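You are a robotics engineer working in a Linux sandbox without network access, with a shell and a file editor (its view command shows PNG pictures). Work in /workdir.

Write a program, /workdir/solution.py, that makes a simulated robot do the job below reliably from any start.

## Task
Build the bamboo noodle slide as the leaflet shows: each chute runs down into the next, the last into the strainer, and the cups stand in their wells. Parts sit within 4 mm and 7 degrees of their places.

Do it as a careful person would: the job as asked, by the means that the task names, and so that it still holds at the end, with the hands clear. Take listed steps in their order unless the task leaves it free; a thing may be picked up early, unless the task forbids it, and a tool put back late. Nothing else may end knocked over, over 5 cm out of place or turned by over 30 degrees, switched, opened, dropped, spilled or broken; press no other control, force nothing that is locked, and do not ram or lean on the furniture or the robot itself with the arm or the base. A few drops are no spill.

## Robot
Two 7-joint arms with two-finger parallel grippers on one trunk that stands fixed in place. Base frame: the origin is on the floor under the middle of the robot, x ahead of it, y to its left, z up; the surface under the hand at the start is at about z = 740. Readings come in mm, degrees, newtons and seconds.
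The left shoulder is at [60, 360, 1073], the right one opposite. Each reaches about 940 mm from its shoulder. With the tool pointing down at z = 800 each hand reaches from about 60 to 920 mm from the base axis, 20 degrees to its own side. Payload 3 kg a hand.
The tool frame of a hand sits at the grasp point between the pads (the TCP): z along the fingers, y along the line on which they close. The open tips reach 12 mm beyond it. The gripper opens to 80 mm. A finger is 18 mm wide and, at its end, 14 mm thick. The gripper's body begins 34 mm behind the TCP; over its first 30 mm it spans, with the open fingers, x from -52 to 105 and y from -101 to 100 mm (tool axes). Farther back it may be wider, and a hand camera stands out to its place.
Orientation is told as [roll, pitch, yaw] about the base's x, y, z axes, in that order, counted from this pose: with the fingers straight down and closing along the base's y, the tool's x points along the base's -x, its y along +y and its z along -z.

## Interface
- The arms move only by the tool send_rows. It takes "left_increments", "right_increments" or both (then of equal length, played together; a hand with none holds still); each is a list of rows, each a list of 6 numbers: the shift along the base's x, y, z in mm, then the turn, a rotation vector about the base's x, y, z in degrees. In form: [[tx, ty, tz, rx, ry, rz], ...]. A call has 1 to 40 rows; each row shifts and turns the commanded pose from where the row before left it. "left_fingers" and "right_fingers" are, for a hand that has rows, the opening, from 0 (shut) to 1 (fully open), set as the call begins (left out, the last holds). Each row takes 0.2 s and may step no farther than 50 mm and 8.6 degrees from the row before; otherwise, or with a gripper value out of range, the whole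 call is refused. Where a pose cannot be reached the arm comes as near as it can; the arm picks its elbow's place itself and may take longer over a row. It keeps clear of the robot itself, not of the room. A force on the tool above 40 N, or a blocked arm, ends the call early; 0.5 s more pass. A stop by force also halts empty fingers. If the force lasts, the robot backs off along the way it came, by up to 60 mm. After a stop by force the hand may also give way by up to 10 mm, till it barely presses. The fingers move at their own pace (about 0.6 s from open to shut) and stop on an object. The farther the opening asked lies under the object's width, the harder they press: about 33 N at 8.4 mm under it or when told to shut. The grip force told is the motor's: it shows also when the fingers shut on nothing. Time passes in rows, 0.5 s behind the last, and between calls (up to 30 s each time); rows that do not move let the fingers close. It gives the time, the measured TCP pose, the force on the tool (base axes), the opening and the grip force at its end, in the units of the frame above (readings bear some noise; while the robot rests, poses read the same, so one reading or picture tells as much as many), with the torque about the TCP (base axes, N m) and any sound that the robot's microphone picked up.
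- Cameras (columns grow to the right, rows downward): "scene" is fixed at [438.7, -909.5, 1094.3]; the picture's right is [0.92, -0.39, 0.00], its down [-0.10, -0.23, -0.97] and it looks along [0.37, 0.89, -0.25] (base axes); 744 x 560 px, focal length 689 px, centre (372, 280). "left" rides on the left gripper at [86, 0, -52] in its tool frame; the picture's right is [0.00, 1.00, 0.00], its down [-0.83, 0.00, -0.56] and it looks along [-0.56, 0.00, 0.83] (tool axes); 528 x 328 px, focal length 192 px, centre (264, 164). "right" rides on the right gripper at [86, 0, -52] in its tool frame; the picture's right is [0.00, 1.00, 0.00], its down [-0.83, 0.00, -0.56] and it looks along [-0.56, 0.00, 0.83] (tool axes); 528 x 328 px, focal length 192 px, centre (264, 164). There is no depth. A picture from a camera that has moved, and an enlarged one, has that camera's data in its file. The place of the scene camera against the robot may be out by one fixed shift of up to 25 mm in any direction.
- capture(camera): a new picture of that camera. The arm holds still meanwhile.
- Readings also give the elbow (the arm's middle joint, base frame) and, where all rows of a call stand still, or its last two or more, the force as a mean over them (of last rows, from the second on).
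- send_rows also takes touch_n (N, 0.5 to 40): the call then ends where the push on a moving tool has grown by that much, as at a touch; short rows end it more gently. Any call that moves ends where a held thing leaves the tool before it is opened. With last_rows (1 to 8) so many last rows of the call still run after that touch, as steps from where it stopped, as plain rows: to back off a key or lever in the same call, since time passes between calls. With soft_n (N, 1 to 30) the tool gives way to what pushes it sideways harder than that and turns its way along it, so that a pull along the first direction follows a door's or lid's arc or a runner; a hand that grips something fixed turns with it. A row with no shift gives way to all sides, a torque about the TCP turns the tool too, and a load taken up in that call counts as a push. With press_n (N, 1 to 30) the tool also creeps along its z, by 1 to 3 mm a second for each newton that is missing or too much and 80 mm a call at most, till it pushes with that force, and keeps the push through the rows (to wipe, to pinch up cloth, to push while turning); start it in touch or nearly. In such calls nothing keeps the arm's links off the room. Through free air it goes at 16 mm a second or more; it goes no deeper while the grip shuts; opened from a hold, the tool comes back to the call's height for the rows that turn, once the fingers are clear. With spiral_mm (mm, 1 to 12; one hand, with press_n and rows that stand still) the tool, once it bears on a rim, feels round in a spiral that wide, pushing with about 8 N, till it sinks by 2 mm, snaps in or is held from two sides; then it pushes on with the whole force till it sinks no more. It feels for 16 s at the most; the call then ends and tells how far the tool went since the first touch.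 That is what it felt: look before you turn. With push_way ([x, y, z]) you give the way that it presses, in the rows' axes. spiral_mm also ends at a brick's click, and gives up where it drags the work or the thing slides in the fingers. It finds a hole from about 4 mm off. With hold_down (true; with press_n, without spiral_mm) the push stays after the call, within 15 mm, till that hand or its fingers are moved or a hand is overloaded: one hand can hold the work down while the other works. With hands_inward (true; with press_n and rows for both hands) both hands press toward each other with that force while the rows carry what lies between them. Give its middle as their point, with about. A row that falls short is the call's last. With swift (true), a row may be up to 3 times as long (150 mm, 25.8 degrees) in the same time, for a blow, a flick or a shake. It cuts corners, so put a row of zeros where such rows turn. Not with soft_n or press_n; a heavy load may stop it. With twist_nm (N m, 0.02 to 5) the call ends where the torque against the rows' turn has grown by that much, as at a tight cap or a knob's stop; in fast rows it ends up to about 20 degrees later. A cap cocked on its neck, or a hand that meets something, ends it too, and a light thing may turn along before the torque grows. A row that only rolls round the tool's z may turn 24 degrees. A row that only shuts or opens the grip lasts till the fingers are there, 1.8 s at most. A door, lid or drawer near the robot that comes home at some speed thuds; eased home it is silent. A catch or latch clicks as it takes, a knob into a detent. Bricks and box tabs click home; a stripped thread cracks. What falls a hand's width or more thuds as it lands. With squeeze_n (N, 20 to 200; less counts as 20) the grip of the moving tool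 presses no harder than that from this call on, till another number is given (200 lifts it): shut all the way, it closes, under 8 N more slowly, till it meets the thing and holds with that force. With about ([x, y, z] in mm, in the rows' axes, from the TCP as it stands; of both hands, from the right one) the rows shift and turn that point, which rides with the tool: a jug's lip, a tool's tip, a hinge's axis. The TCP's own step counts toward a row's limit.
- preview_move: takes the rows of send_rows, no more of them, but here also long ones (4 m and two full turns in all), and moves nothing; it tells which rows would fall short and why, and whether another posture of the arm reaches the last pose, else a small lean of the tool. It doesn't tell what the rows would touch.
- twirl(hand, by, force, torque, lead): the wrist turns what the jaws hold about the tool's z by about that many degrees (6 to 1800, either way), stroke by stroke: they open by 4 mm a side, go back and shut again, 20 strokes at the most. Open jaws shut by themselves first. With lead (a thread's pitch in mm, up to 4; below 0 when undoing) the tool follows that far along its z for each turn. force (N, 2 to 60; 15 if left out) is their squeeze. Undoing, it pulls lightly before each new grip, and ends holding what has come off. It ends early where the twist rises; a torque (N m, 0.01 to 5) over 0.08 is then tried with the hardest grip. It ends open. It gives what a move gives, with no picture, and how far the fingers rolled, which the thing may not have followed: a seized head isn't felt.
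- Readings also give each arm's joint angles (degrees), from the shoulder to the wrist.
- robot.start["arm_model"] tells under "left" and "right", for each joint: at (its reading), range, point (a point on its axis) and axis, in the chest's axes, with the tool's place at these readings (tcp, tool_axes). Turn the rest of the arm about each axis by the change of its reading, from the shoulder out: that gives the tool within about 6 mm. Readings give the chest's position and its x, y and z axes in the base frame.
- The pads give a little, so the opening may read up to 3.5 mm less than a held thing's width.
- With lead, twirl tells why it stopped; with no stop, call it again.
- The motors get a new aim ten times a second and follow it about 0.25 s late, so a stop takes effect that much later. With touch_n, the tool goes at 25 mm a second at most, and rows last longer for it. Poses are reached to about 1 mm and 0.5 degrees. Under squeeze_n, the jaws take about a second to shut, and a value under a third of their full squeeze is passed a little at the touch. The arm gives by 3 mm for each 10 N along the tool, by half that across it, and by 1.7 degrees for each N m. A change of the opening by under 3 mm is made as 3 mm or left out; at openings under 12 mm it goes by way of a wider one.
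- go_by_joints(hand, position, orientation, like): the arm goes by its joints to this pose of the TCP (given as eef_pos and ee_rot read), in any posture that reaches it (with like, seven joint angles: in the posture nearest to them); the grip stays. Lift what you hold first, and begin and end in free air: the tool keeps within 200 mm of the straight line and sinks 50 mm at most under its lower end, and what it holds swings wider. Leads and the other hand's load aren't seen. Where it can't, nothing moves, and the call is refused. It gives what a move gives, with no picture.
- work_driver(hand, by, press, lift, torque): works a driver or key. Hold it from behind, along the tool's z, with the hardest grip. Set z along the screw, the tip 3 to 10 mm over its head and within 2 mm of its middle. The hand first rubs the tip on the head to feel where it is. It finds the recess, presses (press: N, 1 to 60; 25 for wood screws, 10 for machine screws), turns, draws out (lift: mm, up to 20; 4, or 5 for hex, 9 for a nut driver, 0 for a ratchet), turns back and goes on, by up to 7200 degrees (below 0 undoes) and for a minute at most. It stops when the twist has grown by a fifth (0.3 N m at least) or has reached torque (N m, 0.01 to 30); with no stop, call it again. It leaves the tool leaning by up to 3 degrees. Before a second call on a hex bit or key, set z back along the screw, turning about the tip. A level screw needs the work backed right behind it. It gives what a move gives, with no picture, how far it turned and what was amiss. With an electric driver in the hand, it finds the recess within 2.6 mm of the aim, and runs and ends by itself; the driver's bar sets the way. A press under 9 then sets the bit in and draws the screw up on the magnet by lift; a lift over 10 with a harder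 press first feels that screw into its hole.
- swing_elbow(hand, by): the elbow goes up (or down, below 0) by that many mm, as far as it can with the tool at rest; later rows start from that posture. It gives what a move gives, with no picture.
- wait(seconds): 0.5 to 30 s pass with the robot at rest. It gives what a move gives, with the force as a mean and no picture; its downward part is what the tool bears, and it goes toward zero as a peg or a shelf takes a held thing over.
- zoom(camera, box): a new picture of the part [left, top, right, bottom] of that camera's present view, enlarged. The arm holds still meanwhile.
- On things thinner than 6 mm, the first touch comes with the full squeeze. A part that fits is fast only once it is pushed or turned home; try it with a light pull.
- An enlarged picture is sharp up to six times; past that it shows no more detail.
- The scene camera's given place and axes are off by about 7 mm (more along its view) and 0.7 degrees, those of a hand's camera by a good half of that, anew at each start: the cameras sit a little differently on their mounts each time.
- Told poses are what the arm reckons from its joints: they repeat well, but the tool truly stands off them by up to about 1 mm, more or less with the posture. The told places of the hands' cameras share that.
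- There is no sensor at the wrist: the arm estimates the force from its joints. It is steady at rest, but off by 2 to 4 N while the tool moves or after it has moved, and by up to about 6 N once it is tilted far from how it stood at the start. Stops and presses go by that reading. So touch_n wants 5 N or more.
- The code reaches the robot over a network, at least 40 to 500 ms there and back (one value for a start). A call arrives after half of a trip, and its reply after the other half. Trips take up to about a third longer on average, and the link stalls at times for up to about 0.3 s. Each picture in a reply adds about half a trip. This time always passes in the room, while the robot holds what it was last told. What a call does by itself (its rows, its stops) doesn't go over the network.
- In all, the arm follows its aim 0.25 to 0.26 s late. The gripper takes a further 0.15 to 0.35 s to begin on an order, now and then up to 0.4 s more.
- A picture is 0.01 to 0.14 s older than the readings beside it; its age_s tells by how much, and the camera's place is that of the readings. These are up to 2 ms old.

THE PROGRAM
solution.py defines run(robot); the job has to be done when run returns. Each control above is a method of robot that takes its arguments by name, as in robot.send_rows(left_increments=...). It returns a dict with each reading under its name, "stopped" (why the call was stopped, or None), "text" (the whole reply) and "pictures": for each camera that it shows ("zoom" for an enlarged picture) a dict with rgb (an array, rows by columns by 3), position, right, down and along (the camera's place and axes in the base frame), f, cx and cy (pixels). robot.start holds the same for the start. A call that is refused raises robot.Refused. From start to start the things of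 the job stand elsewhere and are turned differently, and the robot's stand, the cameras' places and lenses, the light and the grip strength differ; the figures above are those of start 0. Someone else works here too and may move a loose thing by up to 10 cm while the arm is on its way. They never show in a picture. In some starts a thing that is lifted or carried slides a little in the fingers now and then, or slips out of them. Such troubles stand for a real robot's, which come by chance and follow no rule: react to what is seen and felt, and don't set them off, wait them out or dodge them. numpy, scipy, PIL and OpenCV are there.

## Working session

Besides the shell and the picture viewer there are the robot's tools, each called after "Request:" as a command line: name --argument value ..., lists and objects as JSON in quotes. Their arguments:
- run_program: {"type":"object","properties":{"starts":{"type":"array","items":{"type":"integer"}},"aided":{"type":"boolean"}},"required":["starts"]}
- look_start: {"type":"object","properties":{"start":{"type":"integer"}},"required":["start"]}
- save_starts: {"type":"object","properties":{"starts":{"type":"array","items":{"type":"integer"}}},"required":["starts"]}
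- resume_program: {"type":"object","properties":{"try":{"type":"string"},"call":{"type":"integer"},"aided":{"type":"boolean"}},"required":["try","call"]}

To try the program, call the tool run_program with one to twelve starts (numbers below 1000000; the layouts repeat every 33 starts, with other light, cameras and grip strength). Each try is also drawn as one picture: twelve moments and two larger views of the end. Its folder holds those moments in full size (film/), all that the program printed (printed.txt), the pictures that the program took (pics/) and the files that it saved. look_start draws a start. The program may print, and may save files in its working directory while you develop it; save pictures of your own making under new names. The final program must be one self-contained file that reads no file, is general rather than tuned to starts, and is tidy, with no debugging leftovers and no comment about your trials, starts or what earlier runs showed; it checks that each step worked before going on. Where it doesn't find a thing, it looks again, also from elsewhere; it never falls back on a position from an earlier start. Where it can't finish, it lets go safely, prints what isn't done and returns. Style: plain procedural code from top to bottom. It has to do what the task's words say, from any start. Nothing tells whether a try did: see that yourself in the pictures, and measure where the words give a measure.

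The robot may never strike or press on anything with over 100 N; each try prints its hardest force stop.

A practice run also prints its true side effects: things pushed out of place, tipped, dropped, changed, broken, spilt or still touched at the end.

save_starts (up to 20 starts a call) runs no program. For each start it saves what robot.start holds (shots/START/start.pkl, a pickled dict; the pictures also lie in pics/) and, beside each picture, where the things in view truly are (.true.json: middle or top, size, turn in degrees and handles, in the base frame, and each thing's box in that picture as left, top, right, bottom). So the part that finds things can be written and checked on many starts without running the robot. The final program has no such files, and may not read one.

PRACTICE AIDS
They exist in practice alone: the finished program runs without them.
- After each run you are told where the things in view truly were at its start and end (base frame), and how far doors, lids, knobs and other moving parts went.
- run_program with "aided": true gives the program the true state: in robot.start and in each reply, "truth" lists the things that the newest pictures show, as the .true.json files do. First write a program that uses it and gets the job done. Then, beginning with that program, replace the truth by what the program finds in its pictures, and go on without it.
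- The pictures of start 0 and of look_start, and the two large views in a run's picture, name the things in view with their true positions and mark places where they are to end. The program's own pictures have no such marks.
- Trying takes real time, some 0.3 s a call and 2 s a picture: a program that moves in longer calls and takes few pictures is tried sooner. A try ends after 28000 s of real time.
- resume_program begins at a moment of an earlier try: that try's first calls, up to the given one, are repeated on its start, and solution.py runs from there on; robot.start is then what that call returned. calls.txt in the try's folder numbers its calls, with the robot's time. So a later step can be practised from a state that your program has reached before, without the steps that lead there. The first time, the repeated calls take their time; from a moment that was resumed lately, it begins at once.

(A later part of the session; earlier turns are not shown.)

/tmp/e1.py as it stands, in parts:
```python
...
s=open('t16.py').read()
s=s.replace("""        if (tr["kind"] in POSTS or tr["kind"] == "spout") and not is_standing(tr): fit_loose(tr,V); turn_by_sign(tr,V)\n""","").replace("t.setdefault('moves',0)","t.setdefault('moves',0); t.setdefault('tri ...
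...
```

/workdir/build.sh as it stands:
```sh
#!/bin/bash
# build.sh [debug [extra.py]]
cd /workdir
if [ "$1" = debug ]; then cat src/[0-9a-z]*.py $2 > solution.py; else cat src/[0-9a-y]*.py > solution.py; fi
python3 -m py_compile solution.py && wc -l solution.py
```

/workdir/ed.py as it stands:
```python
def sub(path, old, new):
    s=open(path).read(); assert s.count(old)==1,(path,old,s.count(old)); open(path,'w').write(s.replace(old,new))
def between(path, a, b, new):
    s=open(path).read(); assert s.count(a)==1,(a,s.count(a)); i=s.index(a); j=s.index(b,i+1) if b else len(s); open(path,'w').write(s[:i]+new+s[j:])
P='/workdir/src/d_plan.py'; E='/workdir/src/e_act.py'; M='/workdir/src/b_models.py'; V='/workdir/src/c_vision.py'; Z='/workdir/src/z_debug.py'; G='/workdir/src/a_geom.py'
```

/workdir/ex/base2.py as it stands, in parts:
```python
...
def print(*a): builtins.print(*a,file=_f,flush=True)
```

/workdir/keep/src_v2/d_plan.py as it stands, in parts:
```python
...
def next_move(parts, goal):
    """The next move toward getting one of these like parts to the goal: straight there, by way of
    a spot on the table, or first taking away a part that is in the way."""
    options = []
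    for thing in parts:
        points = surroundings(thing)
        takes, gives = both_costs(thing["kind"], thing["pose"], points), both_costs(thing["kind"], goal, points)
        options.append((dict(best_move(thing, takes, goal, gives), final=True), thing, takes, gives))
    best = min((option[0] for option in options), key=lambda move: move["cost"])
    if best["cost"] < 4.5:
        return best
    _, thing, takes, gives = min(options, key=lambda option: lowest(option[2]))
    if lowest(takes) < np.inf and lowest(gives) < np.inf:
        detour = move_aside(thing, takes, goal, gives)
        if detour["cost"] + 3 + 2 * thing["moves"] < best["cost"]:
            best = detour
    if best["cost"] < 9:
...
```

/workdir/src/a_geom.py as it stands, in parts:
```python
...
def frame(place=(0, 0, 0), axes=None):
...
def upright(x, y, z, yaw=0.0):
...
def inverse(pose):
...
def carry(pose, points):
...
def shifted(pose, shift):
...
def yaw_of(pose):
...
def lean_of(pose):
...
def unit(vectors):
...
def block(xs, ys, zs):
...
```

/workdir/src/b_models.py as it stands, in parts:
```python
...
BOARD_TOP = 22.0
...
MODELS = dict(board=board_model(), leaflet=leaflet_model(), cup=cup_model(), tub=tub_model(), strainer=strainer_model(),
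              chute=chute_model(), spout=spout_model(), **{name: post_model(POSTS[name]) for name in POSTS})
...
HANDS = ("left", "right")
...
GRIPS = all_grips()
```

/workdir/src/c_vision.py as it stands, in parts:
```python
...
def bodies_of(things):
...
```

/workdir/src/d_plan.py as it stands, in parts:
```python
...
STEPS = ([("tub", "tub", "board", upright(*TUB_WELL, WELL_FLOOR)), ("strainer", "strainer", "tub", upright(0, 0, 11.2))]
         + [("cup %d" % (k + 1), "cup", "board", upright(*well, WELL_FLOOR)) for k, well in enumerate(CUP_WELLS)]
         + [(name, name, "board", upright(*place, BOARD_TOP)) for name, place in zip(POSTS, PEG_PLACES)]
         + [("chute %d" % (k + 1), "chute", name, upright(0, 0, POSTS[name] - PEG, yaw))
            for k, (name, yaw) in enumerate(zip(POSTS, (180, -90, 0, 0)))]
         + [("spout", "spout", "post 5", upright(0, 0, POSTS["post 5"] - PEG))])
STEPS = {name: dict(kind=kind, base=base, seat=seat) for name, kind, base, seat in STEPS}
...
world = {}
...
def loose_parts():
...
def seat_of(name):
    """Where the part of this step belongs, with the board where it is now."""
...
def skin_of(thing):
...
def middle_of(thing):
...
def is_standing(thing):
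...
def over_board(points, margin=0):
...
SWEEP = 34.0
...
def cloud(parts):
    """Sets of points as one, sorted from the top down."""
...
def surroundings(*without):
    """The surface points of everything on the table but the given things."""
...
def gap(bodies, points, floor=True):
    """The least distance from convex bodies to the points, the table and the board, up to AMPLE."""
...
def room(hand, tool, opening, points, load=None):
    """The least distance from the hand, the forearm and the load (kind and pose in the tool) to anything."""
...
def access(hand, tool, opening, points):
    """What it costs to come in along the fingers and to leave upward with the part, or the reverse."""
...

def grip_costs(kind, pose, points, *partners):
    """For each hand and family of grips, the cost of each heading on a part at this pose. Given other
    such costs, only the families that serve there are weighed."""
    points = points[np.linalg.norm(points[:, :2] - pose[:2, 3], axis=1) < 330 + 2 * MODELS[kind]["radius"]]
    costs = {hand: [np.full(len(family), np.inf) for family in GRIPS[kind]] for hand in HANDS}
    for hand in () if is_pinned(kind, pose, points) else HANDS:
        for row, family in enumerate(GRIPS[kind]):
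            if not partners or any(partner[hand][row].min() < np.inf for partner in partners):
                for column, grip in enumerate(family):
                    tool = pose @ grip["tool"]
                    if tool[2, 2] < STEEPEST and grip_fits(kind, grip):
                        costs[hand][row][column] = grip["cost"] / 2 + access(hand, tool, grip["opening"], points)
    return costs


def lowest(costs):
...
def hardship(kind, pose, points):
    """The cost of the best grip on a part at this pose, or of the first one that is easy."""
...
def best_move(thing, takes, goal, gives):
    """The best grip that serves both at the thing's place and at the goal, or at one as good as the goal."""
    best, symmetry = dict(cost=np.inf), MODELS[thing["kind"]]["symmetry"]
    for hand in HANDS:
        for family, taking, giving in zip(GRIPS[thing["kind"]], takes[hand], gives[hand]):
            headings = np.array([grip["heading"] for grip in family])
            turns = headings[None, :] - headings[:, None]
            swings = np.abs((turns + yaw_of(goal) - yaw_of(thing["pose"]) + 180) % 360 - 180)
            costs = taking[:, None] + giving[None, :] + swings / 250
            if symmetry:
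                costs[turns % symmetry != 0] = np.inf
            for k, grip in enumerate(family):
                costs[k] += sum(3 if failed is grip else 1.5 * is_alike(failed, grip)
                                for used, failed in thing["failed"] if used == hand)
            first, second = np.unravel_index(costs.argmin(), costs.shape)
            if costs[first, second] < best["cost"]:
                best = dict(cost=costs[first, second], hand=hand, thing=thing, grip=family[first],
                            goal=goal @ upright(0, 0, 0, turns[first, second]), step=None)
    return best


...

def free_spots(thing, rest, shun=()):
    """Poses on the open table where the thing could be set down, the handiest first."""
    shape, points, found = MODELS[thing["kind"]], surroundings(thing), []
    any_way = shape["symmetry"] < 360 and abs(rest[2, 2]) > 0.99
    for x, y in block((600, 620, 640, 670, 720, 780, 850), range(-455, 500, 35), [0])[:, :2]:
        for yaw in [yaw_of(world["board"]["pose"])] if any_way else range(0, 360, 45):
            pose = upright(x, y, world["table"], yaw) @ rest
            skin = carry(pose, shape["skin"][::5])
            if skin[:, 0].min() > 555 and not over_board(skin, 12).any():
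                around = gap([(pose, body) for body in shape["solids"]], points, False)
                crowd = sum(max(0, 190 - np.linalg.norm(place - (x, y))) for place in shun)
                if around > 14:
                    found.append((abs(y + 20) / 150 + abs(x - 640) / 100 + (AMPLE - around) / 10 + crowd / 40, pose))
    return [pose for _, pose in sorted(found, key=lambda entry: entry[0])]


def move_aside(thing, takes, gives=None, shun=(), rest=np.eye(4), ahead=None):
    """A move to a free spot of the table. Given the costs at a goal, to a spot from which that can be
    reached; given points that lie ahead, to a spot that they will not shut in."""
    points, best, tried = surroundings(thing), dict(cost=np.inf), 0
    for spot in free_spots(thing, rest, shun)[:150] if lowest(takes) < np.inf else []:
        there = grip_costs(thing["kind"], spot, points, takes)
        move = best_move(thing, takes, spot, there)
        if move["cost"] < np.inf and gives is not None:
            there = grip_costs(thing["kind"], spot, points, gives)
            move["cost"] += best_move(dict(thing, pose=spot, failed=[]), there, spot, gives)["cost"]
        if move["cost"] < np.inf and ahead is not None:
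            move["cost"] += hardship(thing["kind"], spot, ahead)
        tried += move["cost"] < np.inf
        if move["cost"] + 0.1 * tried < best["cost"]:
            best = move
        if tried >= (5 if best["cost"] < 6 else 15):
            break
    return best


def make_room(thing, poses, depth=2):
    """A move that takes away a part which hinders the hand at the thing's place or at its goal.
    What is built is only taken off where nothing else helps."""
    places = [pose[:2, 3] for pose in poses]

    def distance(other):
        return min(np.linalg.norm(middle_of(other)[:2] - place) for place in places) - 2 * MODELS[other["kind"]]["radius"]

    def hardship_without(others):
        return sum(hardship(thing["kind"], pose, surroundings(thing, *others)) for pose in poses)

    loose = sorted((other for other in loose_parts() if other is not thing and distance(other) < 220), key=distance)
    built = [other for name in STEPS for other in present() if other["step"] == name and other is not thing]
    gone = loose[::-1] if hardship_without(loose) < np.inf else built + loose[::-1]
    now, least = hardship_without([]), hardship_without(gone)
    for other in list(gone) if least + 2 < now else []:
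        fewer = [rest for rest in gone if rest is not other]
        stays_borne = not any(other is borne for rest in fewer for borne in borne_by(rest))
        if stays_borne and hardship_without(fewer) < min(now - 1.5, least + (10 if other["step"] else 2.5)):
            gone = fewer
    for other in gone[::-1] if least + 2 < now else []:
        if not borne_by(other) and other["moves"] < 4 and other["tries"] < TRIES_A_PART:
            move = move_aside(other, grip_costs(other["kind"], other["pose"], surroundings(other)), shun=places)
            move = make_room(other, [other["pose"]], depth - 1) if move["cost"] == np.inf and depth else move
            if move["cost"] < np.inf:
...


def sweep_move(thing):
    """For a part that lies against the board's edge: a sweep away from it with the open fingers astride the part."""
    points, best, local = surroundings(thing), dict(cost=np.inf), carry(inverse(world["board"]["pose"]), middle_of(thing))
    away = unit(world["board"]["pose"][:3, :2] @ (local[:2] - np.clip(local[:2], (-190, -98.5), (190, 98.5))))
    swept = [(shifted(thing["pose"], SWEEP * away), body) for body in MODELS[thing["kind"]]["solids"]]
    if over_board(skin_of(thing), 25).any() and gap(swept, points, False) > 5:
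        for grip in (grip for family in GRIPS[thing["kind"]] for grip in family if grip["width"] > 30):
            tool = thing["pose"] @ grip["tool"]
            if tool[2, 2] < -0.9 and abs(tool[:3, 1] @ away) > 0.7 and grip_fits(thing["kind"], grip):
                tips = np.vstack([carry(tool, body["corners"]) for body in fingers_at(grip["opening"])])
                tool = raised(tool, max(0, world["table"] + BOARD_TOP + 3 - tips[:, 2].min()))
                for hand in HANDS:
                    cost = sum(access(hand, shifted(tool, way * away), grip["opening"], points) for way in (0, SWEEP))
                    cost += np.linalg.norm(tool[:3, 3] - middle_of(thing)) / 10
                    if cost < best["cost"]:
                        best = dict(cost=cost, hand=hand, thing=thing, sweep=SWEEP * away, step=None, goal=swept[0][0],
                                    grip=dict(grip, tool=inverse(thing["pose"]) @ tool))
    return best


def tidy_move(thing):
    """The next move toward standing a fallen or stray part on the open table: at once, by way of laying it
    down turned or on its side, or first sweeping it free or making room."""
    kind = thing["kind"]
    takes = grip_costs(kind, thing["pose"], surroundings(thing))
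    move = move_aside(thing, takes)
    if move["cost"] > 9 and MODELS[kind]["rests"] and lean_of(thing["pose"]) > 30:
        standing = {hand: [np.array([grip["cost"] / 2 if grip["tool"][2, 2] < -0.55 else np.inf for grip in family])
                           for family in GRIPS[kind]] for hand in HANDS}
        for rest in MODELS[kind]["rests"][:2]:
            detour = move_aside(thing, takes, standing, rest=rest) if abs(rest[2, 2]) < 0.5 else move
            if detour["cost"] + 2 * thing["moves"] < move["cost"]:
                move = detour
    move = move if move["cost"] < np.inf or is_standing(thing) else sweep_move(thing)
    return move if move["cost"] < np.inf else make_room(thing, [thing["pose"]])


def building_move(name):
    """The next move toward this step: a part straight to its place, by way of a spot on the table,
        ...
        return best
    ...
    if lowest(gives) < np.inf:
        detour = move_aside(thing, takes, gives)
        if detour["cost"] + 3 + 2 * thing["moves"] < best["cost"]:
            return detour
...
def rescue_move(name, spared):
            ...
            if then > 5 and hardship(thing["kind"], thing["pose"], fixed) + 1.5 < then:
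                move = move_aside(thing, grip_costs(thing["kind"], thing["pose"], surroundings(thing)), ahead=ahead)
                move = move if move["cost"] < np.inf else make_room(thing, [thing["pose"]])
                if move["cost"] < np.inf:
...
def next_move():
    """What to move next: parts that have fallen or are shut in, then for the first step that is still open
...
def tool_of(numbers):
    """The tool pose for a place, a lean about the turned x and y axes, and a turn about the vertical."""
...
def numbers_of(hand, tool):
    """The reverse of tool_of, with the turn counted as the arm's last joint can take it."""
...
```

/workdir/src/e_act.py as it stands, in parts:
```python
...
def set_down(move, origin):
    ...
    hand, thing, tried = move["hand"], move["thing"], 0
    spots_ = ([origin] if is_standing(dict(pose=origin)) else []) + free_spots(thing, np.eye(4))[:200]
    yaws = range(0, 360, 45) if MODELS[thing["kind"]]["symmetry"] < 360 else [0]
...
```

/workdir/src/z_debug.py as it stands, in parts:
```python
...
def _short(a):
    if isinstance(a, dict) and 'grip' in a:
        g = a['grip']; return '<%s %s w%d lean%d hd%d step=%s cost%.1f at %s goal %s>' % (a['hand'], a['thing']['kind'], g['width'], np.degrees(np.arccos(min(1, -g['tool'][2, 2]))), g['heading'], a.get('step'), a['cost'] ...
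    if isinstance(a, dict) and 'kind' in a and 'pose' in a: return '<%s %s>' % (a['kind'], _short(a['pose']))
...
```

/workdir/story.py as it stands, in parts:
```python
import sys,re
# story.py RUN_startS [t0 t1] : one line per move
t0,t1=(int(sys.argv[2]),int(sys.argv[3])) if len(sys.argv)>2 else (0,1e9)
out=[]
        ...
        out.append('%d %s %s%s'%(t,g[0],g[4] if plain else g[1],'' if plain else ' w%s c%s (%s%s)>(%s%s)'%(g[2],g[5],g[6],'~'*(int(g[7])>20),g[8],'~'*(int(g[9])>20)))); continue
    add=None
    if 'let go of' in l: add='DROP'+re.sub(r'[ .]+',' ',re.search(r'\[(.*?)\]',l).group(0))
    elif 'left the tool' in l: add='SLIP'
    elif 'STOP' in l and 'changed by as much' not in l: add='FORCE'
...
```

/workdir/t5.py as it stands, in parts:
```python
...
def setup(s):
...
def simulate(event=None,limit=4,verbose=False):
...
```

```bash
cd /workdir && cat t12.py; echo ----; cat t13.py; echo; ./py - <<'EOF'
import pickle
for i,c in enumerate(pickle.load(open('cases.pkl','rb'))): print(i,c['run'],c['kind'],c['centre'].round(),c['tilt'],end=' | ')
EOF
```

```text
# change detector statistics
from lib import *
rng=np.random.default_rng(0); R=[]
def scores(th,view,others):
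    dist=np.linalg.norm(middle_of(th)-lens_of(view)[:3,3]); w=max(1.6,dist/200)
    s,c=support(th,[view],others,w)
    if c<20: return None
    tr=dict(th); adjust([([tr],frame(middle_of(th)),np.array([2,2,2,.3,.3,.5]))],[view],others,(4,3,2))
    s2,_=support(tr,[view],others,max(.9,dist/300)); s3,_=support(tr,[view],others,w)
    return [dist/view['f'],c,s,s2,s3]
for run in sys.argv[2:]:
    n=len(glob.glob('runs/%s/look*.pkl'%run))
    for k in range(9,n+1,2):
        d=load_look(run,k); v=d['views'][0]
        if not d['truth']: continue
        T=[(NM[t['name']],np.array(t.get('centre',t.get('middle')))) for t in d['truth'] if t['name'] in NM]
        P=present()
        for th in P:
            if th['kind']=='leaflet' or 'hold' in th: continue
            dd=[np.linalg.norm(c-middle_of(th)) for kk,c in T if kk==th['kind']]
            if not dd or min(dd)>6: continue
            if np.linalg.norm(middle_of(th)-lens_of(v)[:3,3])>2.6*v['f']: continue
            others=[o for o in P if o is not th]
            r=scores(th,v,others)
            if r: R.append((run,k,th['kind'],th['step'] is not None,1,*r))
            if th['step'] is None and rng.random()<.6:
                a=rng.uniform(0,6.3); g=dict(th,pose=shifted(th['pose'],rng.uniform(40,100)*np.array([np.cos(a),np.sin(a),0])))
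                if not overlaps(g,others) and g['pose'][0,3]>560:
                    r=scores(g,v,others)
                    if r: R.append((run,k,th['kind'],False,0,*r))
pickle.dump(R,open(sys.argv[1],'wb'))
----
# carry profiles
from t5 import *
import t5
_route=route
def route2(h,a,b,o,p,load=None):
    t=time.time(); r=_route(h,a,b,o,p,load)
    if load is not None and r[0] is not None:
        g=a[2,3]-carry(a@load[1],MODELS[load[0]]['skin'])[:,2].min()+740
        print('  %-8s %s %.1fs m%d toll %d'%(load[0],h[0],time.time()-t,r[1],toll(r[0],g)),' '.join('(%d,%d,%d|%d)'%(n[0],n[1],n[2]-g,n[5]) for n in r[0]))
    return r
t5.route=route2
for s in map(int,sys.argv[1:]):
    setup(s); t0=time.time(); n,out=simulate(); print(s,'%ds %dmv'%(time.time()-t0,n),'; '.join(out),flush=True)

0 012_start10 chute [ 722. -315.  760.] 83 | 1 012_start14 spout [665. -95. 774.] 90 | 2 013_start15 post 2 [648. 130. 757.] 90 | 3 013_start15 chute [590. 146. 760.] 83 | 4 013_start17 post 4 [631. 414. 757.] 90 | 5 013_start17 chute [ 648. -150.  760.] 83 | 6 013_start18 post 2 [821. 282. 757.] 90 | 7 013_start18 post 3 [ 720. -148.  779.] 90 | 8 013_start18 chute [758.  33. 791.] 17 | 9 013_start19 chute [ 628. -211.  768.] 12 | 10 013_start19 spout [775.  46. 792.] 34 | 11 013_start36 strainer [714.  81. 796.] 42 | 12 013_start37 post 5 [786. 202. 757.] 90 | 13 013_start37 post 5 [648. 314. 757.] 90 | 14 013_start37 chute [ 731. -175.  782.] 83 | 15 013_start37 chute [ 642. -143.  783.] 29 | 16 013_start37 chute [ 614. -135.  760.] 83 | 17 011_start0 post 3 [724. 613. 757.] 90 | 18 011_start0 chute [1087.  170.  760.] 83 | 19 011_start0 chute [785.  47. 782.] 83 | 20 011_start0 cup [ 720. -440.  764.] 83 | 21 011_start1 post 5 [782. 488. 757.] 90 | 22 011_start1 spout [1059.   68.  761.]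 90 | 23 011_start3 post 5 [854. 543. 757.] 90 | 24 011_start3 chute [ 738. -427.  766.] 66 | 25 011_start3 spout [896.  50. 767.] 54 | 26 011_start3 cup [827. 211. 764.] 83 | 27 011_start5 post 2 [687. 473. 757.] 90 | 28 011_start5 post 5 [831. 585. 757.] 90 | 29 011_start5 spout [892.  95. 785.] 67 | 30 011_start5 strainer [615. 342. 770.] 9 | 31 011_start5 cup [856. -41. 786.] 83 | 32 011_start8 post 2 [731. 587. 757.] 90 | 33 011_start8 chute [759.  55. 782.] 83 | 34 011_start8 chute [ 846. -119.  782.] 83 | 35 011_start10 post 2 [823. 436. 757.] 90 | 36 011_start10 post 5 [1043.   45.  757.] 90 | 37 011_start10 spout [ 862. -135.  783.] 91 | 
```

```bash
cd /workdir && cat > t17.py <<'EOF'
# planner on random fallen parts
from t5 import *
def scenario(seed):
    rng=np.random.default_rng(seed); s=int(rng.integers(20)); setup(s); names=list(STEPS)
    k=int(rng.choice([1,2,3,4,5,6,7,8,9,10,10,11,11,12,12,13,13,14,14,14]))
    for name in names[:k]:
        th=[t for t in loose_parts() if t['kind']==STEPS[name]['kind']][0]; th.update(pose=seat_of(name),step=name,moves=1,tries=1)
    th=[t for t in loose_parts() if t['kind']==STEPS[names[k]]['kind']][0]; th.update(moves=1,tries=1)
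    sh=MODELS[th['kind']]; mode=rng.choice(['table','board','edge'],p=[.35,.35,.3]); B=world['board']['pose']
    for _ in range(5000):
        rest=sh['rests'][rng.integers(min(len(sh['rests']),3))] if sh['rests'] else np.eye(4)
        if mode=='table': P=upright(rng.uniform(575,960),rng.uniform(-420,560),740,rng.uniform(0,360))@rest
        elif mode=='board': P=B@upright(rng.uniform(-180,180),rng.uniform(-90,90),22,rng.uniform(0,360))@rest
        else:
            side=rng.integers(4); yaw=rng.choice([0,180])+rng.normal()*8+90*(side>1)
            P=B@upright(*[(rng.uniform(-180,180),-140),(rng.uniform(-180,180),140),(230,rng.uniform(-90,90)),(-230,rng.uniform(-90,90))][side],0,yaw)@rest
            d=B[:3,:3]@np.array([(0,1,0),(0,-1,0),(-1,0,0),(1,0,0)][side])
            for j in range(120):
                sk=carry(shifted(P,d),sh['skin'])
                if over_board(sk[sk[:,2]<762],0).any(): break
                P=shifted(P,d)
        sk=carry(P,sh['skin'])
        if mode=='table' and over_board(sk,1).any(): continue
        if sk[:,0].min()<540: continue
        if gap([(P,b) for b in sh['solids']],surroundings(th,*([world['board']] if mode!='board' else [])),False)<(-.5 if mode=='board' else 1): continue
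        th['pose']=P; break
    return 'L%d %s %s (%d,%d) y%d l%d'%(s,names[k],mode,*middle_of(th)[:2],yaw_of(P),lean_of(P)),th
if __name__=='__main__':
  for seed in range(int(sys.argv[1]),int(sys.argv[2])):
    tag,th=scenario(seed); t0=time.time()
    class Done(Exception): pass
    log=[]
    def ev(out):
        log[:]=out
        if is_standing(th) and th['moves']>1 and th['step'] or th['step']: raise Done
    try: n,out=simulate(ev)
    except Done: out=log
    print(seed,tag,'%ds'%(time.time()-t0),'; '.join(out),flush=True)
EOF
nohup ./py t17.py 0 70 > /tmp/s1.txt 2>&1 &
cd /workdir && python3 - <<'EOF'
from ed import *
sub('story.py',"    add=None\n","    add=None\n    if ' sweep <' in l: out.append('%d SWEEP'%t); continue\n")
EOF
./build.sh debug; sleep 120; cat /tmp/s1.txt
```

```text
1980 solution.py
0 L17 chute 2 table (808,294) y-163 l82 55s [chute~>575,138~] l 14.3 w33 l89; [chute~>575,138~] r 14.0 w33 l89; [chute~>575,138~] r 14.0 w33 l89; [chute~>575,138~] r 14.0 w33 l89; [chute~>575,138~] r 14.0 w33 l89; [chute~>575,138~] r 14.0 w33 l89; [chute~>575,138~] r 14.0 w33 l89; [chute~>575,138~] r 14.0 w33 l89; [chute~>575,138~] r 14.0 w33 l89; [chute~>575,138~] r 14.0 w33 l89; [chute~>575,138~] r 14.0 w33 l89; [chute>620,-280] r 4.1 w4 l23; FAIL ['chute 4']; worst 4s
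1 L9 chute 1 edge (628,8) y101 l82 34s [spout>600,-175] r 0.2 w51 l0; [spout>600,-175] r 0.0 w51 l0; [spout>600,-175] r 0.0 w51 l0; [spout>600,-175] r 0.0 w51 l0; [chute>640,-280] r 5.9 w4 l13; [chute~>640,245] l 10.7 w4 l52; FAIL ['chute 4']; worst 5s
2 L16 post 2 table (680,224) y-157 l89 6s SWEEP [post 2~>728,277~] l 8.1 w33 l89; [post 2~>620,194~] l 15.7 w33 l89; [post 2~>600,-35] l 6.9 w33 l43
3 L16 cup 1 table (575,533) y107 l82 5s [cup~>600,175] l 1.7 w51 l34
```

```bash
cd /workdir && cat /tmp/s1.txt | cut -c1-420; cat > /tmp/x.py <<'EOF'
from t17 import *
tag,th=scenario(0); print(tag)
m=next_move(); th['pose']=m['goal']; th['moves']+=1
print(middle_of(th),yaw_of(th['pose']),lean_of(th['pose']))
takes=grip_costs('chute',th['pose'],surroundings(th))
for h in HANDS:
    for fam,c in zip(GRIPS['chute'],takes[h]):
        if c.min()<np.inf:
            g=fam[0]; print(h,g['width'],g['tool'][:3,2],'%.1f'%c.min(),numbers_of(h,th['pose']@g['tool']))
S=free_spots(th,np.eye(4)); print(len(S))
t=time.time()
ok=[(k,round(best_move(th,takes,s,grip_costs('chute',s,surroundings(th),takes))['cost'],1),s[:2,3],round(yaw_of(s))) for k,s in enumerate(S)]
print([o for o in ok if o[1]<np.inf][:20],time.time()-t)
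print([tuple(s[:2,3]) for s in S[:150:8]])
EOF
./py /tmp/x.py
```

```text
0 L17 chute 2 table (808,294) y-163 l82 55s [chute~>575,138~] l 14.3 w33 l89; [chute~>575,138~] r 14.0 w33 l89; [chute~>575,138~] r 14.0 w33 l89; [chute~>575,138~] r 14.0 w33 l89; [chute~>575,138~] r 14.0 w33 l89; [chute~>575,138~] r 14.0 w33 l89; [chute~>575,138~] r 14.0 w33 l89; [chute~>575,138~] r 14.0 w33 l89; [chute~>575,138~] r 14.0 w33 l89; [chute~>575,138~] r 14.0 w33 l89; [chute~>575,138~] r 14.0 w33 l89; [c
1 L9 chute 1 edge (628,8) y101 l82 34s [spout>600,-175] r 0.2 w51 l0; [spout>600,-175] r 0.0 w51 l0; [spout>600,-175] r 0.0 w51 l0; [spout>600,-175] r 0.0 w51 l0; [chute>640,-280] r 5.9 w4 l13; [chute~>640,245] l 10.7 w4 l52; FAIL ['chute 4']; worst 5s
2 L16 post 2 table (680,224) y-157 l89 6s SWEEP [post 2~>728,277~] l 8.1 w33 l89; [post 2~>620,194~] l 15.7 w33 l89; [post 2~>600,-35] l 6.9 w33 l43
3 L16 cup 1 table (575,533) y107 l82 5s [cup~>600,175] l 1.7 w51 l34
4 L14 spout board (876,-125) y66 l89 26s [chute~!>640,-35] l 2.0 w4 l27; [chute~!>620,140] r 1.5 w4 l19; [chute~!>620,-210] r 0.7 w43 l23; [post 3~!>640,-140] r 1.0 w33 l23; [post 2~!>620,-315] r 0.2 w33 l12; [spout~>615,-394~] r 6.6 w51 l112; [spout~>620,280] r 3.5 w51 l43
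5 L13 chute 4 edge (697,-251) y-166 l82 10s [chute~>623,-296~] r 13.4 w33 l89; [chute~>600,35] r 7.3 w4 l34; [chute>600,0] l 6.0 w4 l7
6 L8 chute 1 table (719,547) y47 l172 8s [chute>600,0] r 4.1 w43 l0; FAIL ['chute 4']; worst 1s
7 L18 chute 2 edge (815,197) y172 l82 7s [chute>640,-280] r 4.2 w4 l27; FAIL ['chute 4']; worst 2s
L17 chute 2 table (808,294) y-163 l82
[600.   140.   759.91] -89.24805526108312 82.81937564750986
left 4.1 [-0.08  0.79 -0.61] 4.8 [622.69 206.63 761.9    0.03  30.77  -6.19]
left 33.4 [ 0.  1. -0.] 3.3 [578.85 138.71 760.29  -0.85  -7.18   0.81]
left 33.4 [ 0.  1. -0.] 3.3 [ 578.85  138.71  760.29    0.85    7.18 -179.19]
right 33.4 [ 0.  1. -0.] 3.3 [578.85 138.71 760.29  -0.85  -7.18   0.81]
right 33.4 [ 0.  1. -0.] 3.3 [578.85 138.71 760.29   0.85   7.18 180.81]
521
[] 3.4858710765838623
[(np.float64(640.0), np.float64(0.0)), (np.float64(640.0), np.float64(70.0)), (np.float64(640.0), np.float64(105.0)), (np.float64(600.0), np.float64(105.0)), (np.float64(600.0), np.float64(140.0)), (np.float64(640.0), np.float64(-35.0)), (np.float64(640.0), np.float64(245.0)), (np.float64(620.0), np.float64(-280.0)), (np.float64(640.0), np.float64(-315.0)), (np.float64(640.0), np.float64(280.0)), (np.float64(600.0), np.float64(245.0)), (np.float64(620.0), np.float64(280.0)), (np.float64(640.0), np.float64(315.0)), (np.float64(670.0), np.float64(280.0)), (np.float64(600.0), np.float64(280.0)), (np.float64(640.0), np.float64(-385.0)), (np.float64(640.0), np.float64(-385.0)), (np.float64(640.0), np.float64(350.0)), (np.float64(670.0), np.float64(315.0))]
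```

```bash
cd /workdir && pkill -f t17.py; cp -r src keep/src_v5; python3 - <<'EOF'
from ed import *
sub(P,'''            headings = np.array([grip["heading"] for grip in family])
''','''            if taking.min() + giving.min() >= best["cost"]:
                continue
            headings = np.array([grip["heading"] for grip in family])
''')
sub(P,'def grip_costs(kind, pose, points, *partners):','def grip_costs(kind, pose, points, partner=None):')
sub(P,'if not partners or any(partner[hand][row].min() < np.inf for partner in partners):','if partner is None or partner[hand][row].min() < np.inf:')
sub(P,'def free_spots(thing, rest, shun=()):','def free_spots(thing, rest=np.eye(4), shun=()):')
between(P,'def move_aside(','def make_room(','''def takes_of(thing):
    return grip_costs(thing["kind"], thing["pose"], surroundings(thing))


def move_aside(thing, takes, goals, outlook=None):
    """The best move to one of these spots of the table. An outlook gives the cost of going on from a spot."""
    points, best, reached, useful = surroundings(thing), dict(cost=np.inf), 0, 0
    for goal in goals if lowest(takes) < np.inf else []:
        move = best_move(thing, takes, goal, grip_costs(thing["kind"], goal, points, takes))
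        if move["cost"] < np.inf and outlook:
            reached += 1
            move["cost"] += outlook(move["goal"])
        useful += move["cost"] < np.inf
        if move["cost"] + 0.1 * useful < best["cost"]:
            best = move
        if useful >= (5 if best["cost"] < 6 else 15) or reached >= 80:
            break
    return best


''')
sub(P,'''    def hardship_without(others):
        return sum(hardship(thing["kind"], pose, surroundings(thing, *others)) for pose in poses)
''','''    def hardship_without(others, *added):
        return sum(hardship(thing["kind"], pose, cloud([surroundings(thing, *others), *added])) for pose in poses)
''')
sub(P,'''            move = move_aside(other, grip_costs(other["kind"], other["pose"], surroundings(other)), shun=places)
''','''            skin = MODELS[other["kind"]]["skin"]
            move = move_aside(other, takes_of(other), free_spots(other, shun=places),
                              lambda spot: max(0, hardship_without(gone, carry(spot, skin)) - least))
''')
between(P,'def sweep_move(','def building_move(','''def sweep_move(thing):
    """For a part that lies against the board's edge: a sweep away from it with the open fingers astride the part."""
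    skin, middle, board, best = skin_of(thing), middle_of(thing), world["board"]["pose"], dict(cost=np.inf)
    local, points = carry(inverse(board), middle)[:2], surroundings(thing)
    away = unit(board[:3, :2] @ (local - np.clip(local, (-190, -98.5), (190, 98.5))))
    goal, heading = shifted(thing["pose"], SWEEP * away), np.degrees(np.arctan2(away[1], away[0]))
    if not over_board(skin, 25).any() or gap(bodies_of([dict(thing, pose=goal)]), points, False) < 5 or not away.any():
        return best
    for along, spin, lean in block((0, 20, -20, 40, -40), (90, 270, 65, 245, 115, 295), (0, 22, -22)):
        tool = tool_of(np.r_[middle[:2], world["table"] + BOARD_TOP + 17, 0, lean, heading + spin]) @ frame((along, 0, 0))
        tool[2, 3], inside = world["table"] + BOARD_TOP + 17, carry(inverse(tool), skin)
        sides = inside[np.abs(inside[:, 0]) < 14, 1]
        if len(sides) > 20 and np.ptp(sides) < 68:
            tool, opening = tool @ frame((0, (sides.min() + sides.max()) / 2, 0)), np.ptp(sides) + 12
            for hand in HANDS:
                cost = abs(along) / 15 + access(hand, tool, opening, surroundings())
                cost += access(hand, shifted(tool, SWEEP * away), opening, points) if cost < np.inf else 0
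                if cost < best["cost"]:
                    best = dict(cost=cost, hand=hand, thing=thing, sweep=SWEEP * away, step=None, goal=goal,
                                grip=dict(tool=inverse(thing["pose"]) @ tool, opening=opening, width=opening - 12))
    return best


def tidy_move(thing):
    """The next move toward standing a fallen or stray part on the open table: at once, by way of laying it
    down turned or on its side, or first sweeping it free or making room."""
    kind, takes, points, standing = thing["kind"], takes_of(thing), surroundings(thing), free_spots(thing)
    move = move_aside(thing, takes, standing)
    for rest in MODELS[kind]["rests"][:2] if move["cost"] > 9 and lean_of(thing["pose"]) > 30 else []:
        detour = move_aside(thing, takes, free_spots(thing, rest) if abs(rest[2, 2]) < 0.5 else [],
                            lambda spot: move_aside(thing, grip_costs(kind, spot, points), standing[:120])["cost"])
        if detour["cost"] + 2 * thing["moves"] < move["cost"]:
            move = detour
    move = move if move["cost"] < np.inf or is_standing(thing) else sweep_move(thing)
    return move if move["cost"] < np.inf else make_room(thing, [thing["pose"]])


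''')
sub(P,'''        detour = move_aside(thing, takes, gives)
''','''        points = surroundings(thing)
        detour = move_aside(thing, takes, free_spots(thing), lambda spot: best_move(
            dict(thing, pose=spot, failed=[]), grip_costs(kind, spot, points, gives), goal, gives)["cost"])
''')
sub(P,'''                move = move_aside(thing, grip_costs(thing["kind"], thing["pose"], surroundings(thing)), ahead=ahead)
''','''                move = move_aside(thing, takes_of(thing), free_spots(thing), lambda spot: hardship(thing["kind"], spot, ahead))
''')
sub(E,'free_spots(thing, np.eye(4))[:200]','free_spots(thing)[:200]')
sub(Z,"g['heading'], a.get","g.get('heading', 0), a.get")
EOF
(./py t17.py 0 4 > /tmp/a.txt 2>&1 & ./py t17.py 4 8 > /tmp/b.txt 2>&1; wait); cat /tmp/a.txt /tmp/b.txt | cut -c1-500
```

```text
0 L17 chute 2 table (808,294) y-163 l82 17s [chute~>664,211~] l 15.1 w33 l89; [chute~>620,0] r 8.5 w4 l34
1 L9 chute 1 edge (628,8) y101 l82 20s SWEEP [chute~>618,12~] l 11.8 w37 l71; [spout>600,-210] r 0.2 w51 l0; [chute~>640,245] l 10.7 w4 l52
2 L16 post 2 table (680,224) y-157 l89 18s SWEEP [post 2~>728,277~] l 4.1 w34 l89; [post 2~>620,194~] l 16.4 w33 l89; [post 2~>600,-35] l 6.9 w33 l43
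3 L16 cup 1 table (575,533) y107 l82 5s [cup~>600,175] l 1.7 w51 l34
4 L14 spout board (876,-125) y66 l89 55s [chute~!>640,-35] l 2.3 w4 l27; [chute~!>620,140] r 1.8 w4 l19; [chute~!>620,-210] r 1.0 w43 l23; [post 3~!>640,-140] r 1.3 w33 l23; [post 2~!>620,-315] r 0.5 w33 l12; [spout~>615,-394~] r 7.4 w51 l112; [spout~>620,280] r 3.5 w51 l43
5 L13 chute 4 edge (697,-251) y-166 l82 19s [chute~>623,-296~] r 13.5 w33 l89; [chute~>600,35] r 7.3 w4 l34; [chute>620,210] l 5.4 w43 l0
6 L8 chute 1 table (719,547) y47 l172 14s [chute>600,0] r 4.2 w43 l0; FAIL ['chute 4']; worst 2s
7 L18 chute 2 edge (815,197) y172 l82 20s SWEEP [chute~>813,207~] l 5.0 w46 l82; [post 5~!>600,-35] l 0.1 w33 l12; [chute~>638,220~] l 14.1 w33 l89; [chute~>600,140] l 6.8 w4 l34
```

```bash
cd /workdir && ./build.sh debug && (nohup ./py t17.py 8 90 > /tmp/s1.txt 2>&1 &)
```

```text
1986 solution.py
```

Request:
run_program --starts '[1,4,13,14,16,8]' --aided true

```text
start 1: the program ran to its end; ended at 861 s after 539 calls; force stops 0; side effects: none; picture: runs/014_start1/film.png
truly, at the start (base frame, mm): noodle slide board middle [794.0, -16.0, 759.0], turned -91.0 degrees; shortest bamboo post middle [720.0, 252.0, 769.0], turned -85.0 degrees; short bamboo post middle [760.0, 313.0, 790.0], turned -129.0 degrees; medium bamboo post middle [828.0, 227.0, 812.0], turned -85.0 degrees; tall bamboo post middle [851.0, 369.0, 833.0], turned -64.0 degrees; tallest bamboo post middle [865.0, 292.0, 855.0], turned -78.0 degrees; bamboo chute middle [605.0, -284.0, 765.0], turned -92.0 degrees; bamboo chute middle [692.0, -307.0, 765.0], turned 92.0 degrees; bamboo chute middle [766.0, -353.0, 765.0], turned -90.0 degrees; bamboo chute middle [860.0, -329.0, 765.0],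 turned 85.0 degrees; bamboo water spout middle [615.0, -143.0, 773.0], turned -101.0 degrees; wooden tub middle [625.0, 250.0, 762.0], turned -88.0 degrees; red strainer middle [704.0, 451.0, 765.0], turned -118.0 degrees; dipping cup middle [635.0, 131.0, 764.0], turned -108.0 degrees; dipping cup middle [584.0, 43.0, 764.0], turned -74.0 degrees; dipping cup middle [602.0, -44.0, 764.0], turned -78.0 degrees
truly, at the end (base frame, mm): noodle slide board middle [794.0, -16.0, 759.0], turned -91.0 degrees; shortest bamboo post middle [736.0, -114.0, 791.0], turned 179.0 degrees; short bamboo post middle [807.0, -160.0, 812.0], turned -90.0 degrees; medium bamboo post middle [857.0, -84.0, 834.0], turned 180.0 degrees; tall bamboo post middle [858.0, 36.0, 855.0], turned -91.0 degrees; tallest bamboo post middle [859.0, 136.0, 877.0], turned -91.0 degrees; bamboo chute middle [809.0, -160.0, 872.0], turned 179.0 degrees; bamboo chute middle [857.0, -83.0, 915.0], turned -91.0 degrees; bamboo chute middle [859.0, 37.0, 958.0], turned -91.0 degrees; bamboo chute middle [736.0, -116.0, 829.0], turned 89.0 degrees; bamboo water spout middle [859.0, 122.0, 1009.0], turned -91.0 degrees; wooden tub middle [750.0, -19.0, 776.0], turned -88.0 degrees; red strainer middle [751.0, -19.0, 791.0], turned -119.0 degrees; dipping cup middle [734.0, 68.0, 778.0], turned -109.0 degrees; dipping cup middle [795.0, 102.0, 778.0], turned -105.0 degrees; dipping cup middle [735.0, 137.0, 778.0], turned -109.0 degrees
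The noodle slide is built.

start 4: the program ran to its end; ended at 765 s after 482 calls; force stops 0; side effects: none; picture: runs/014_start4/film.png
truly, at the start (base frame, mm): noodle slide board middle [751.0, -23.0, 759.0], turned -88.0 degrees; shortest bamboo post middle [727.0, 285.0, 769.0], turned -101.0 degrees; short bamboo post middle [843.0, 315.0, 790.0], turned -83.0 degrees; medium bamboo post middle [835.0, 224.0, 812.0], turned -75.0 degrees; tall bamboo post middle [784.0, 379.0, 833.0], turned -120.0 degrees; tallest bamboo post middle [959.0, 220.0, 855.0], turned -69.0 degrees; bamboo chute middle [605.0, -338.0, 765.0], turned -85.0 degrees; bamboo chute middle [689.0, -339.0, 765.0], turned 90.0 degrees; bamboo chute middle [772.0, -330.0, 765.0], turned -91.0 degrees; bamboo chute middle [838.0, -320.0, 765.0], turned 94.0 degrees; bamboo water spout middle [597.0, -139.0, 773.0], turned -95.0 degrees; wooden tub middle [622.0, 260.0, 762.0], turned -90.0 degrees; red strainer middle [670.0, 389.0, 765.0], turned -95.0 degrees; dipping cup middle [580.0, 161.0, 764.0], turned -102.0 degrees; dipping cup middle [583.0, 36.0, 764.0], turned -76.0 degrees; dipping cup middle [589.0, -44.0, 764.0], turned -84.0 degrees
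truly, at the end (base frame, mm): noodle slide board middle [751.0, -23.0, 759.0], turned -88.0 degrees; shortest bamboo post middle [698.0, -124.0, 791.0], turned -178.0 degrees; short bamboo post middle [772.0, -166.0, 812.0], turned -88.0 degrees; medium bamboo post middle [817.0, -87.0, 834.0], turned -89.0 degrees; tall bamboo post middle [812.0, 33.0, 855.0], turned -177.0 degrees; tallest bamboo post middle [808.0, 133.0, 877.0], turned 2.0 degrees; bamboo chute middle [773.0, -165.0, 872.0], turned -177.0 degrees; bamboo chute middle [698.0, -126.0, 829.0], turned 92.0 degrees; bamboo chute middle [816.0, -86.0, 915.0], turned -88.0 degrees; bamboo chute middle [812.0, 34.0, 958.0], turned -87.0 degrees; bamboo water spout middle [808.0, 119.0, 1009.0], turned -87.0 degrees; wooden tub middle [709.0, -28.0, 776.0], turned -87.0 degrees; red strainer middle [708.0, -28.0, 791.0], turned -93.0 degrees; dipping cup middle [745.0, 96.0, 778.0], turned -100.0 degrees; dipping cup middle [687.0, 58.0, 778.0], turned -74.0 degrees; dipping cup middle [684.0, 127.0, 778.0], turned -97.0 degrees
The noodle slide is built.

start 13: the program ran to its end; ended at 884 s after 528 calls; force stops 0; side effects: none; picture: runs/014_start13/film.png
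truly, at the start (base frame, mm): noodle slide board middle [759.0, -17.0, 759.0], turned -85.0 degrees; shortest bamboo post middle [743.0, 219.0, 769.0], turned -91.0 degrees; short bamboo post middle [768.0, 314.0, 790.0], turned -105.0 degrees; medium bamboo post middle [816.0, 238.0, 812.0], turned -77.0 degrees; tall bamboo post middle [786.0, 370.0, 833.0], turned -89.0 degrees; tallest bamboo post middle [871.0, 225.0, 855.0], turned -94.0 degrees; bamboo chute middle [588.0, -291.0, 765.0], turned -94.0 degrees; bamboo chute middle [671.0, -346.0, 765.0], turned 89.0 degrees; bamboo chute middle [769.0, -343.0, 765.0], turned -93.0 degrees; bamboo chute middle [869.0, -327.0, 765.0], turned 85.0 degrees; bamboo water spout middle [596.0, -149.0, 773.0], turned -98.0 degrees; wooden tub middle [616.0, 264.0, 762.0], turned -82.0 degrees; red strainer middle [658.0, 437.0, 765.0], turned -110.0 degrees; dipping cup middle [587.0, 129.0, 764.0], turned -106.0 degrees; dipping cup middle [585.0, 50.0, 764.0], turned -94.0 degrees; dipping cup middle [586.0, -43.0, 764.0], turned -85.0 degrees
truly, at the end (base frame, mm): noodle slide board middle [759.0, -17.0, 759.0], turned -85.0 degrees; shortest bamboo post middle [712.0, -121.0, 791.0], turned -85.0 degrees; short bamboo post middle [788.0, -159.0, 812.0], turned -85.0 degrees; medium bamboo post middle [829.0, -78.0, 834.0], turned -86.0 degrees; tall bamboo post middle [817.0, 41.0, 855.0], turned -85.0 degrees; tallest bamboo post middle [809.0, 141.0, 877.0], turned -85.0 degrees; bamboo chute middle [789.0, -159.0, 872.0], turned -175.0 degrees; bamboo chute middle [712.0, -122.0, 829.0], turned 95.0 degrees; bamboo chute middle [829.0, -77.0, 915.0], turned -86.0 degrees; bamboo chute middle [818.0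, 43.0, 958.0], turned -85.0 degrees; bamboo water spout middle [810.0, 127.0, 1009.0], turned -85.0 degrees; wooden tub middle [718.0, -25.0, 776.0], turned -74.0 degrees; red strainer middle [718.0, -25.0, 791.0], turned -105.0 degrees; dipping cup middle [691.0, 60.0, 778.0], turned -100.0 degrees; dipping cup middle [685.0, 129.0, 778.0], turned -103.0 degrees; dipping cup middle [748.0, 100.0, 778.0], turned -79.0 degrees
The noodle slide is built.

start 14: the program ran to its end; ended at 783 s after 471 calls; force stops 0; side effects: none; picture: runs/014_start14/film.png
truly, at the start (base frame, mm): noodle slide board middle [786.0, -25.0, 759.0], turned -88.0 degrees; shortest bamboo post middle [721.0, 284.0, 769.0], turned -102.0 degrees; short bamboo post middle [796.0, 307.0, 790.0], turned -110.0 degrees; medium bamboo post middle [782.0, 213.0, 812.0], turned -84.0 degrees; tall bamboo post middle [743.0, 377.0, 833.0], turned -58.0 degrees; tallest bamboo post middle [866.0, 280.0, 855.0], turned -56.0 degrees; bamboo chute middle [607.0, -298.0, 765.0], turned -96.0 degrees; bamboo chute middle [690.0, -325.0, 765.0], turned 93.0 degrees; bamboo chute middle [761.0, -344.0, 765.0], turned -85.0 degrees; bamboo chute middle [845.0, -346.0, 765.0], turned 92.0 degrees; bamboo water spout middle [612.0, -163.0, 773.0], turned -90.0 degrees; wooden tub middle [605.0, 258.0, 762.0], turned -94.0 degrees; red strainer middle [636.0, 391.0, 765.0], turned -94.0 degrees; dipping cup middle [602.0, 153.0, 764.0], turned -69.0 degrees; dipping cup middle [587.0, 71.0, 764.0], turned -90.0 degrees; dipping cup middle [601.0, -59.0, 764.0], turned -90.0 degrees
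truly, at the end (base frame, mm): noodle slide board middle [786.0, -25.0, 759.0], turned -88.0 degrees; shortest bamboo post middle [733.0, -125.0, 791.0], turned -178.0 degrees; short bamboo post middle [806.0, -168.0, 812.0], turned -88.0 degrees; medium bamboo post middle [852.0, -89.0, 834.0], turned -88.0 degrees; tall bamboo post middle [848.0, 30.0, 855.0], turned -88.0 degrees; tallest bamboo post middle [845.0, 130.0, 877.0], turned -89.0 degrees; bamboo chute middle [808.0, -168.0, 872.0], turned -178.0 degrees; bamboo chute middle [733.0, -126.0, 829.0], turned 92.0 degrees; bamboo chute middle [852.0, -88.0, 915.0], turned -88.0 degrees; bamboo chute middle [848.0, 32.0, 958.0], turned -88.0 degrees; bamboo water spout middle [846.0, 116.0, 1009.0], turned -88.0 degrees; wooden tub middle [745.0, -30.0, 776.0], turned -92.0 degrees; red strainer middle [744.0, -29.0, 791.0], turned -92.0 degrees; dipping cup middle [721.0, 126.0, 778.0], turned -67.0 degrees; dipping cup middle [782.0, 93.0, 778.0], turned -88.0 degrees; dipping cup middle [723.0, 57.0, 778.0], turned -89.0 degrees
The noodle slide is built.

start 16: the program ran to its end; ended at 724 s after 454 calls; force stops 0; side effects: none; picture: runs/014_start16/film.png
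truly, at the start (base frame, mm): noodle slide board middle [761.0, -6.0, 759.0], turned -92.0 degrees; shortest bamboo post middle [715.0, 251.0, 769.0], turned -102.0 degrees; short bamboo post middle [807.0, 319.0, 790.0], turned -102.0 degrees; medium bamboo post middle [783.0, 233.0, 812.0], turned -74.0 degrees; tall bamboo post middle [797.0, 394.0, 833.0], turned -69.0 degrees; tallest bamboo post middle [857.0, 253.0, 855.0], turned -45.0 degrees; bamboo chute middle [582.0, -324.0, 765.0], turned -91.0 degrees; bamboo chute middle [674.0, -352.0, 765.0], turned 78.0 degrees; bamboo chute middle [763.0, -309.0, 765.0], turned -91.0 degrees; bamboo chute middle [840.0, -313.0, 765.0], turned 80.0 degrees; bamboo water spout middle [592.0, -150.0, 773.0], turned -103.0 degrees; wooden tub middle [616.0, 263.0, 762.0], turned -98.0 degrees; red strainer middle [635.0, 404.0, 765.0], turned -80.0 degrees; dipping cup middle [593.0, 153.0, 764.0], turned -94.0 degrees; dipping cup middle [596.0, 64.0, 764.0], turned -64.0 degrees; dipping cup middle [584.0, -56.0, 764.0], turned -97.0 degrees
truly, at the end (base frame, mm): noodle slide board middle [761.0, -6.0, 759.0], turned -92.0 degrees; shortest bamboo post middle [701.0, -102.0, 791.0], turned -92.0 degrees; short bamboo post middle [771.0, -150.0, 812.0], turned -92.0 degrees; medium bamboo post middle [822.0, -76.0, 834.0], turned 178.0 degrees; tall bamboo post middle [827.0, 44.0, 855.0], turned -92.0 degrees; tallest bamboo post middle [831.0, 144.0, 877.0], turned -3.0 degrees; bamboo chute middle [773.0, -150.0, 872.0], turned 178.0 degrees; bamboo chute middle [701.0, -103.0, 829.0], turned 88.0 degrees; bamboo chute middle [822.0, -74.0, 915.0], turned -92.0 degrees; bamboo chute middle [827.0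, 45.0, 958.0], turned -92.0 degrees; bamboo water spout middle [830.0, 130.0, 1009.0], turned -93.0 degrees; wooden tub middle [719.0, -8.0, 776.0], turned -103.0 degrees; red strainer middle [719.0, -9.0, 791.0], turned -83.0 degrees; dipping cup middle [766.0, 111.0, 778.0], turned -97.0 degrees; dipping cup middle [707.0, 149.0, 778.0], turned -96.0 degrees; dipping cup middle [705.0, 80.0, 778.0], turned -99.0 degrees
The noodle slide is built.

start 8: the program ran to its end; ended at 840 s after 511 calls; force stops 0; side effects: none; picture: runs/014_start8/film.png
truly, at the start (base frame, mm): noodle slide board middle [808.0, -4.0, 759.0], turned -95.0 degrees; shortest bamboo post middle [740.0, 233.0, 769.0], turned -95.0 degrees; short bamboo post middle [750.0, 291.0, 790.0], turned -105.0 degrees; medium bamboo post middle [832.0, 248.0, 812.0], turned -115.0 degrees; tall bamboo post middle [794.0, 366.0, 833.0], turned -81.0 degrees; tallest bamboo post middle [897.0, 275.0, 855.0], turned -94.0 degrees; bamboo chute middle [584.0, -297.0, 765.0], turned -90.0 degrees; bamboo chute middle [662.0, -344.0, 765.0], turned 90.0 degrees; bamboo chute middle [759.0, -343.0, 765.0], turned -90.0 degrees; bamboo chute middle [840.0, -318.0, 765.0], turned 96.0 degrees; bamboo water spout middle [594.0, -140.0, 773.0], turned -82.0 degrees; wooden tub middle [623.0, 232.0, 762.0], turned -88.0 degrees; red strainer middle [693.0, 408.0, 765.0], turned -102.0 degrees; dipping cup middle [616.0, 126.0, 764.0], turned -91.0 degrees; dipping cup middle [602.0, 38.0, 764.0], turned -93.0 degrees; dipping cup middle [624.0, -40.0, 764.0], turned -94.0 degrees
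truly, at the end (base frame, mm): noodle slide board middle [808.0, -4.0, 759.0], turned -95.0 degrees; shortest bamboo post middle [744.0, -98.0, 791.0], turned -5.0 degrees; short bamboo post middle [812.0, -148.0, 812.0], turned -94.0 degrees; medium bamboo post middle [866.0, -75.0, 834.0], turned -5.0 degrees; tall bamboo post middle [876.0, 44.0, 855.0], turned -4.0 degrees; tallest bamboo post middle [885.0, 143.0, 877.0], turned -95.0 degrees; bamboo chute middle [813.0, -148.0, 872.0], turned 175.0 degrees; bamboo chute middle [744.0, -99.0, 829.0], turned 85.0 degrees; bamboo chute middle [866.0, -74.0, 915.0], turned -95.0 degrees; bamboo chute middle [877.0, 45.0, 958.0], turned -95.0 degrees; bamboo water spout middle [884.0, 129.0, 1009.0], turned -95.0 degrees; wooden tub middle [766.0, -4.0, 776.0], turned -93.0 degrees; red strainer middle [765.0, -4.0, 791.0], turned -111.0 degrees; dipping cup middle [818.0, 114.0, 778.0], turned -111.0 degrees; dipping cup middle [756.0, 85.0, 778.0], turned -97.0 degrees; dipping cup middle [762.0, 152.0, 778.0], turned -54.0 degrees
The noodle slide is built.
```

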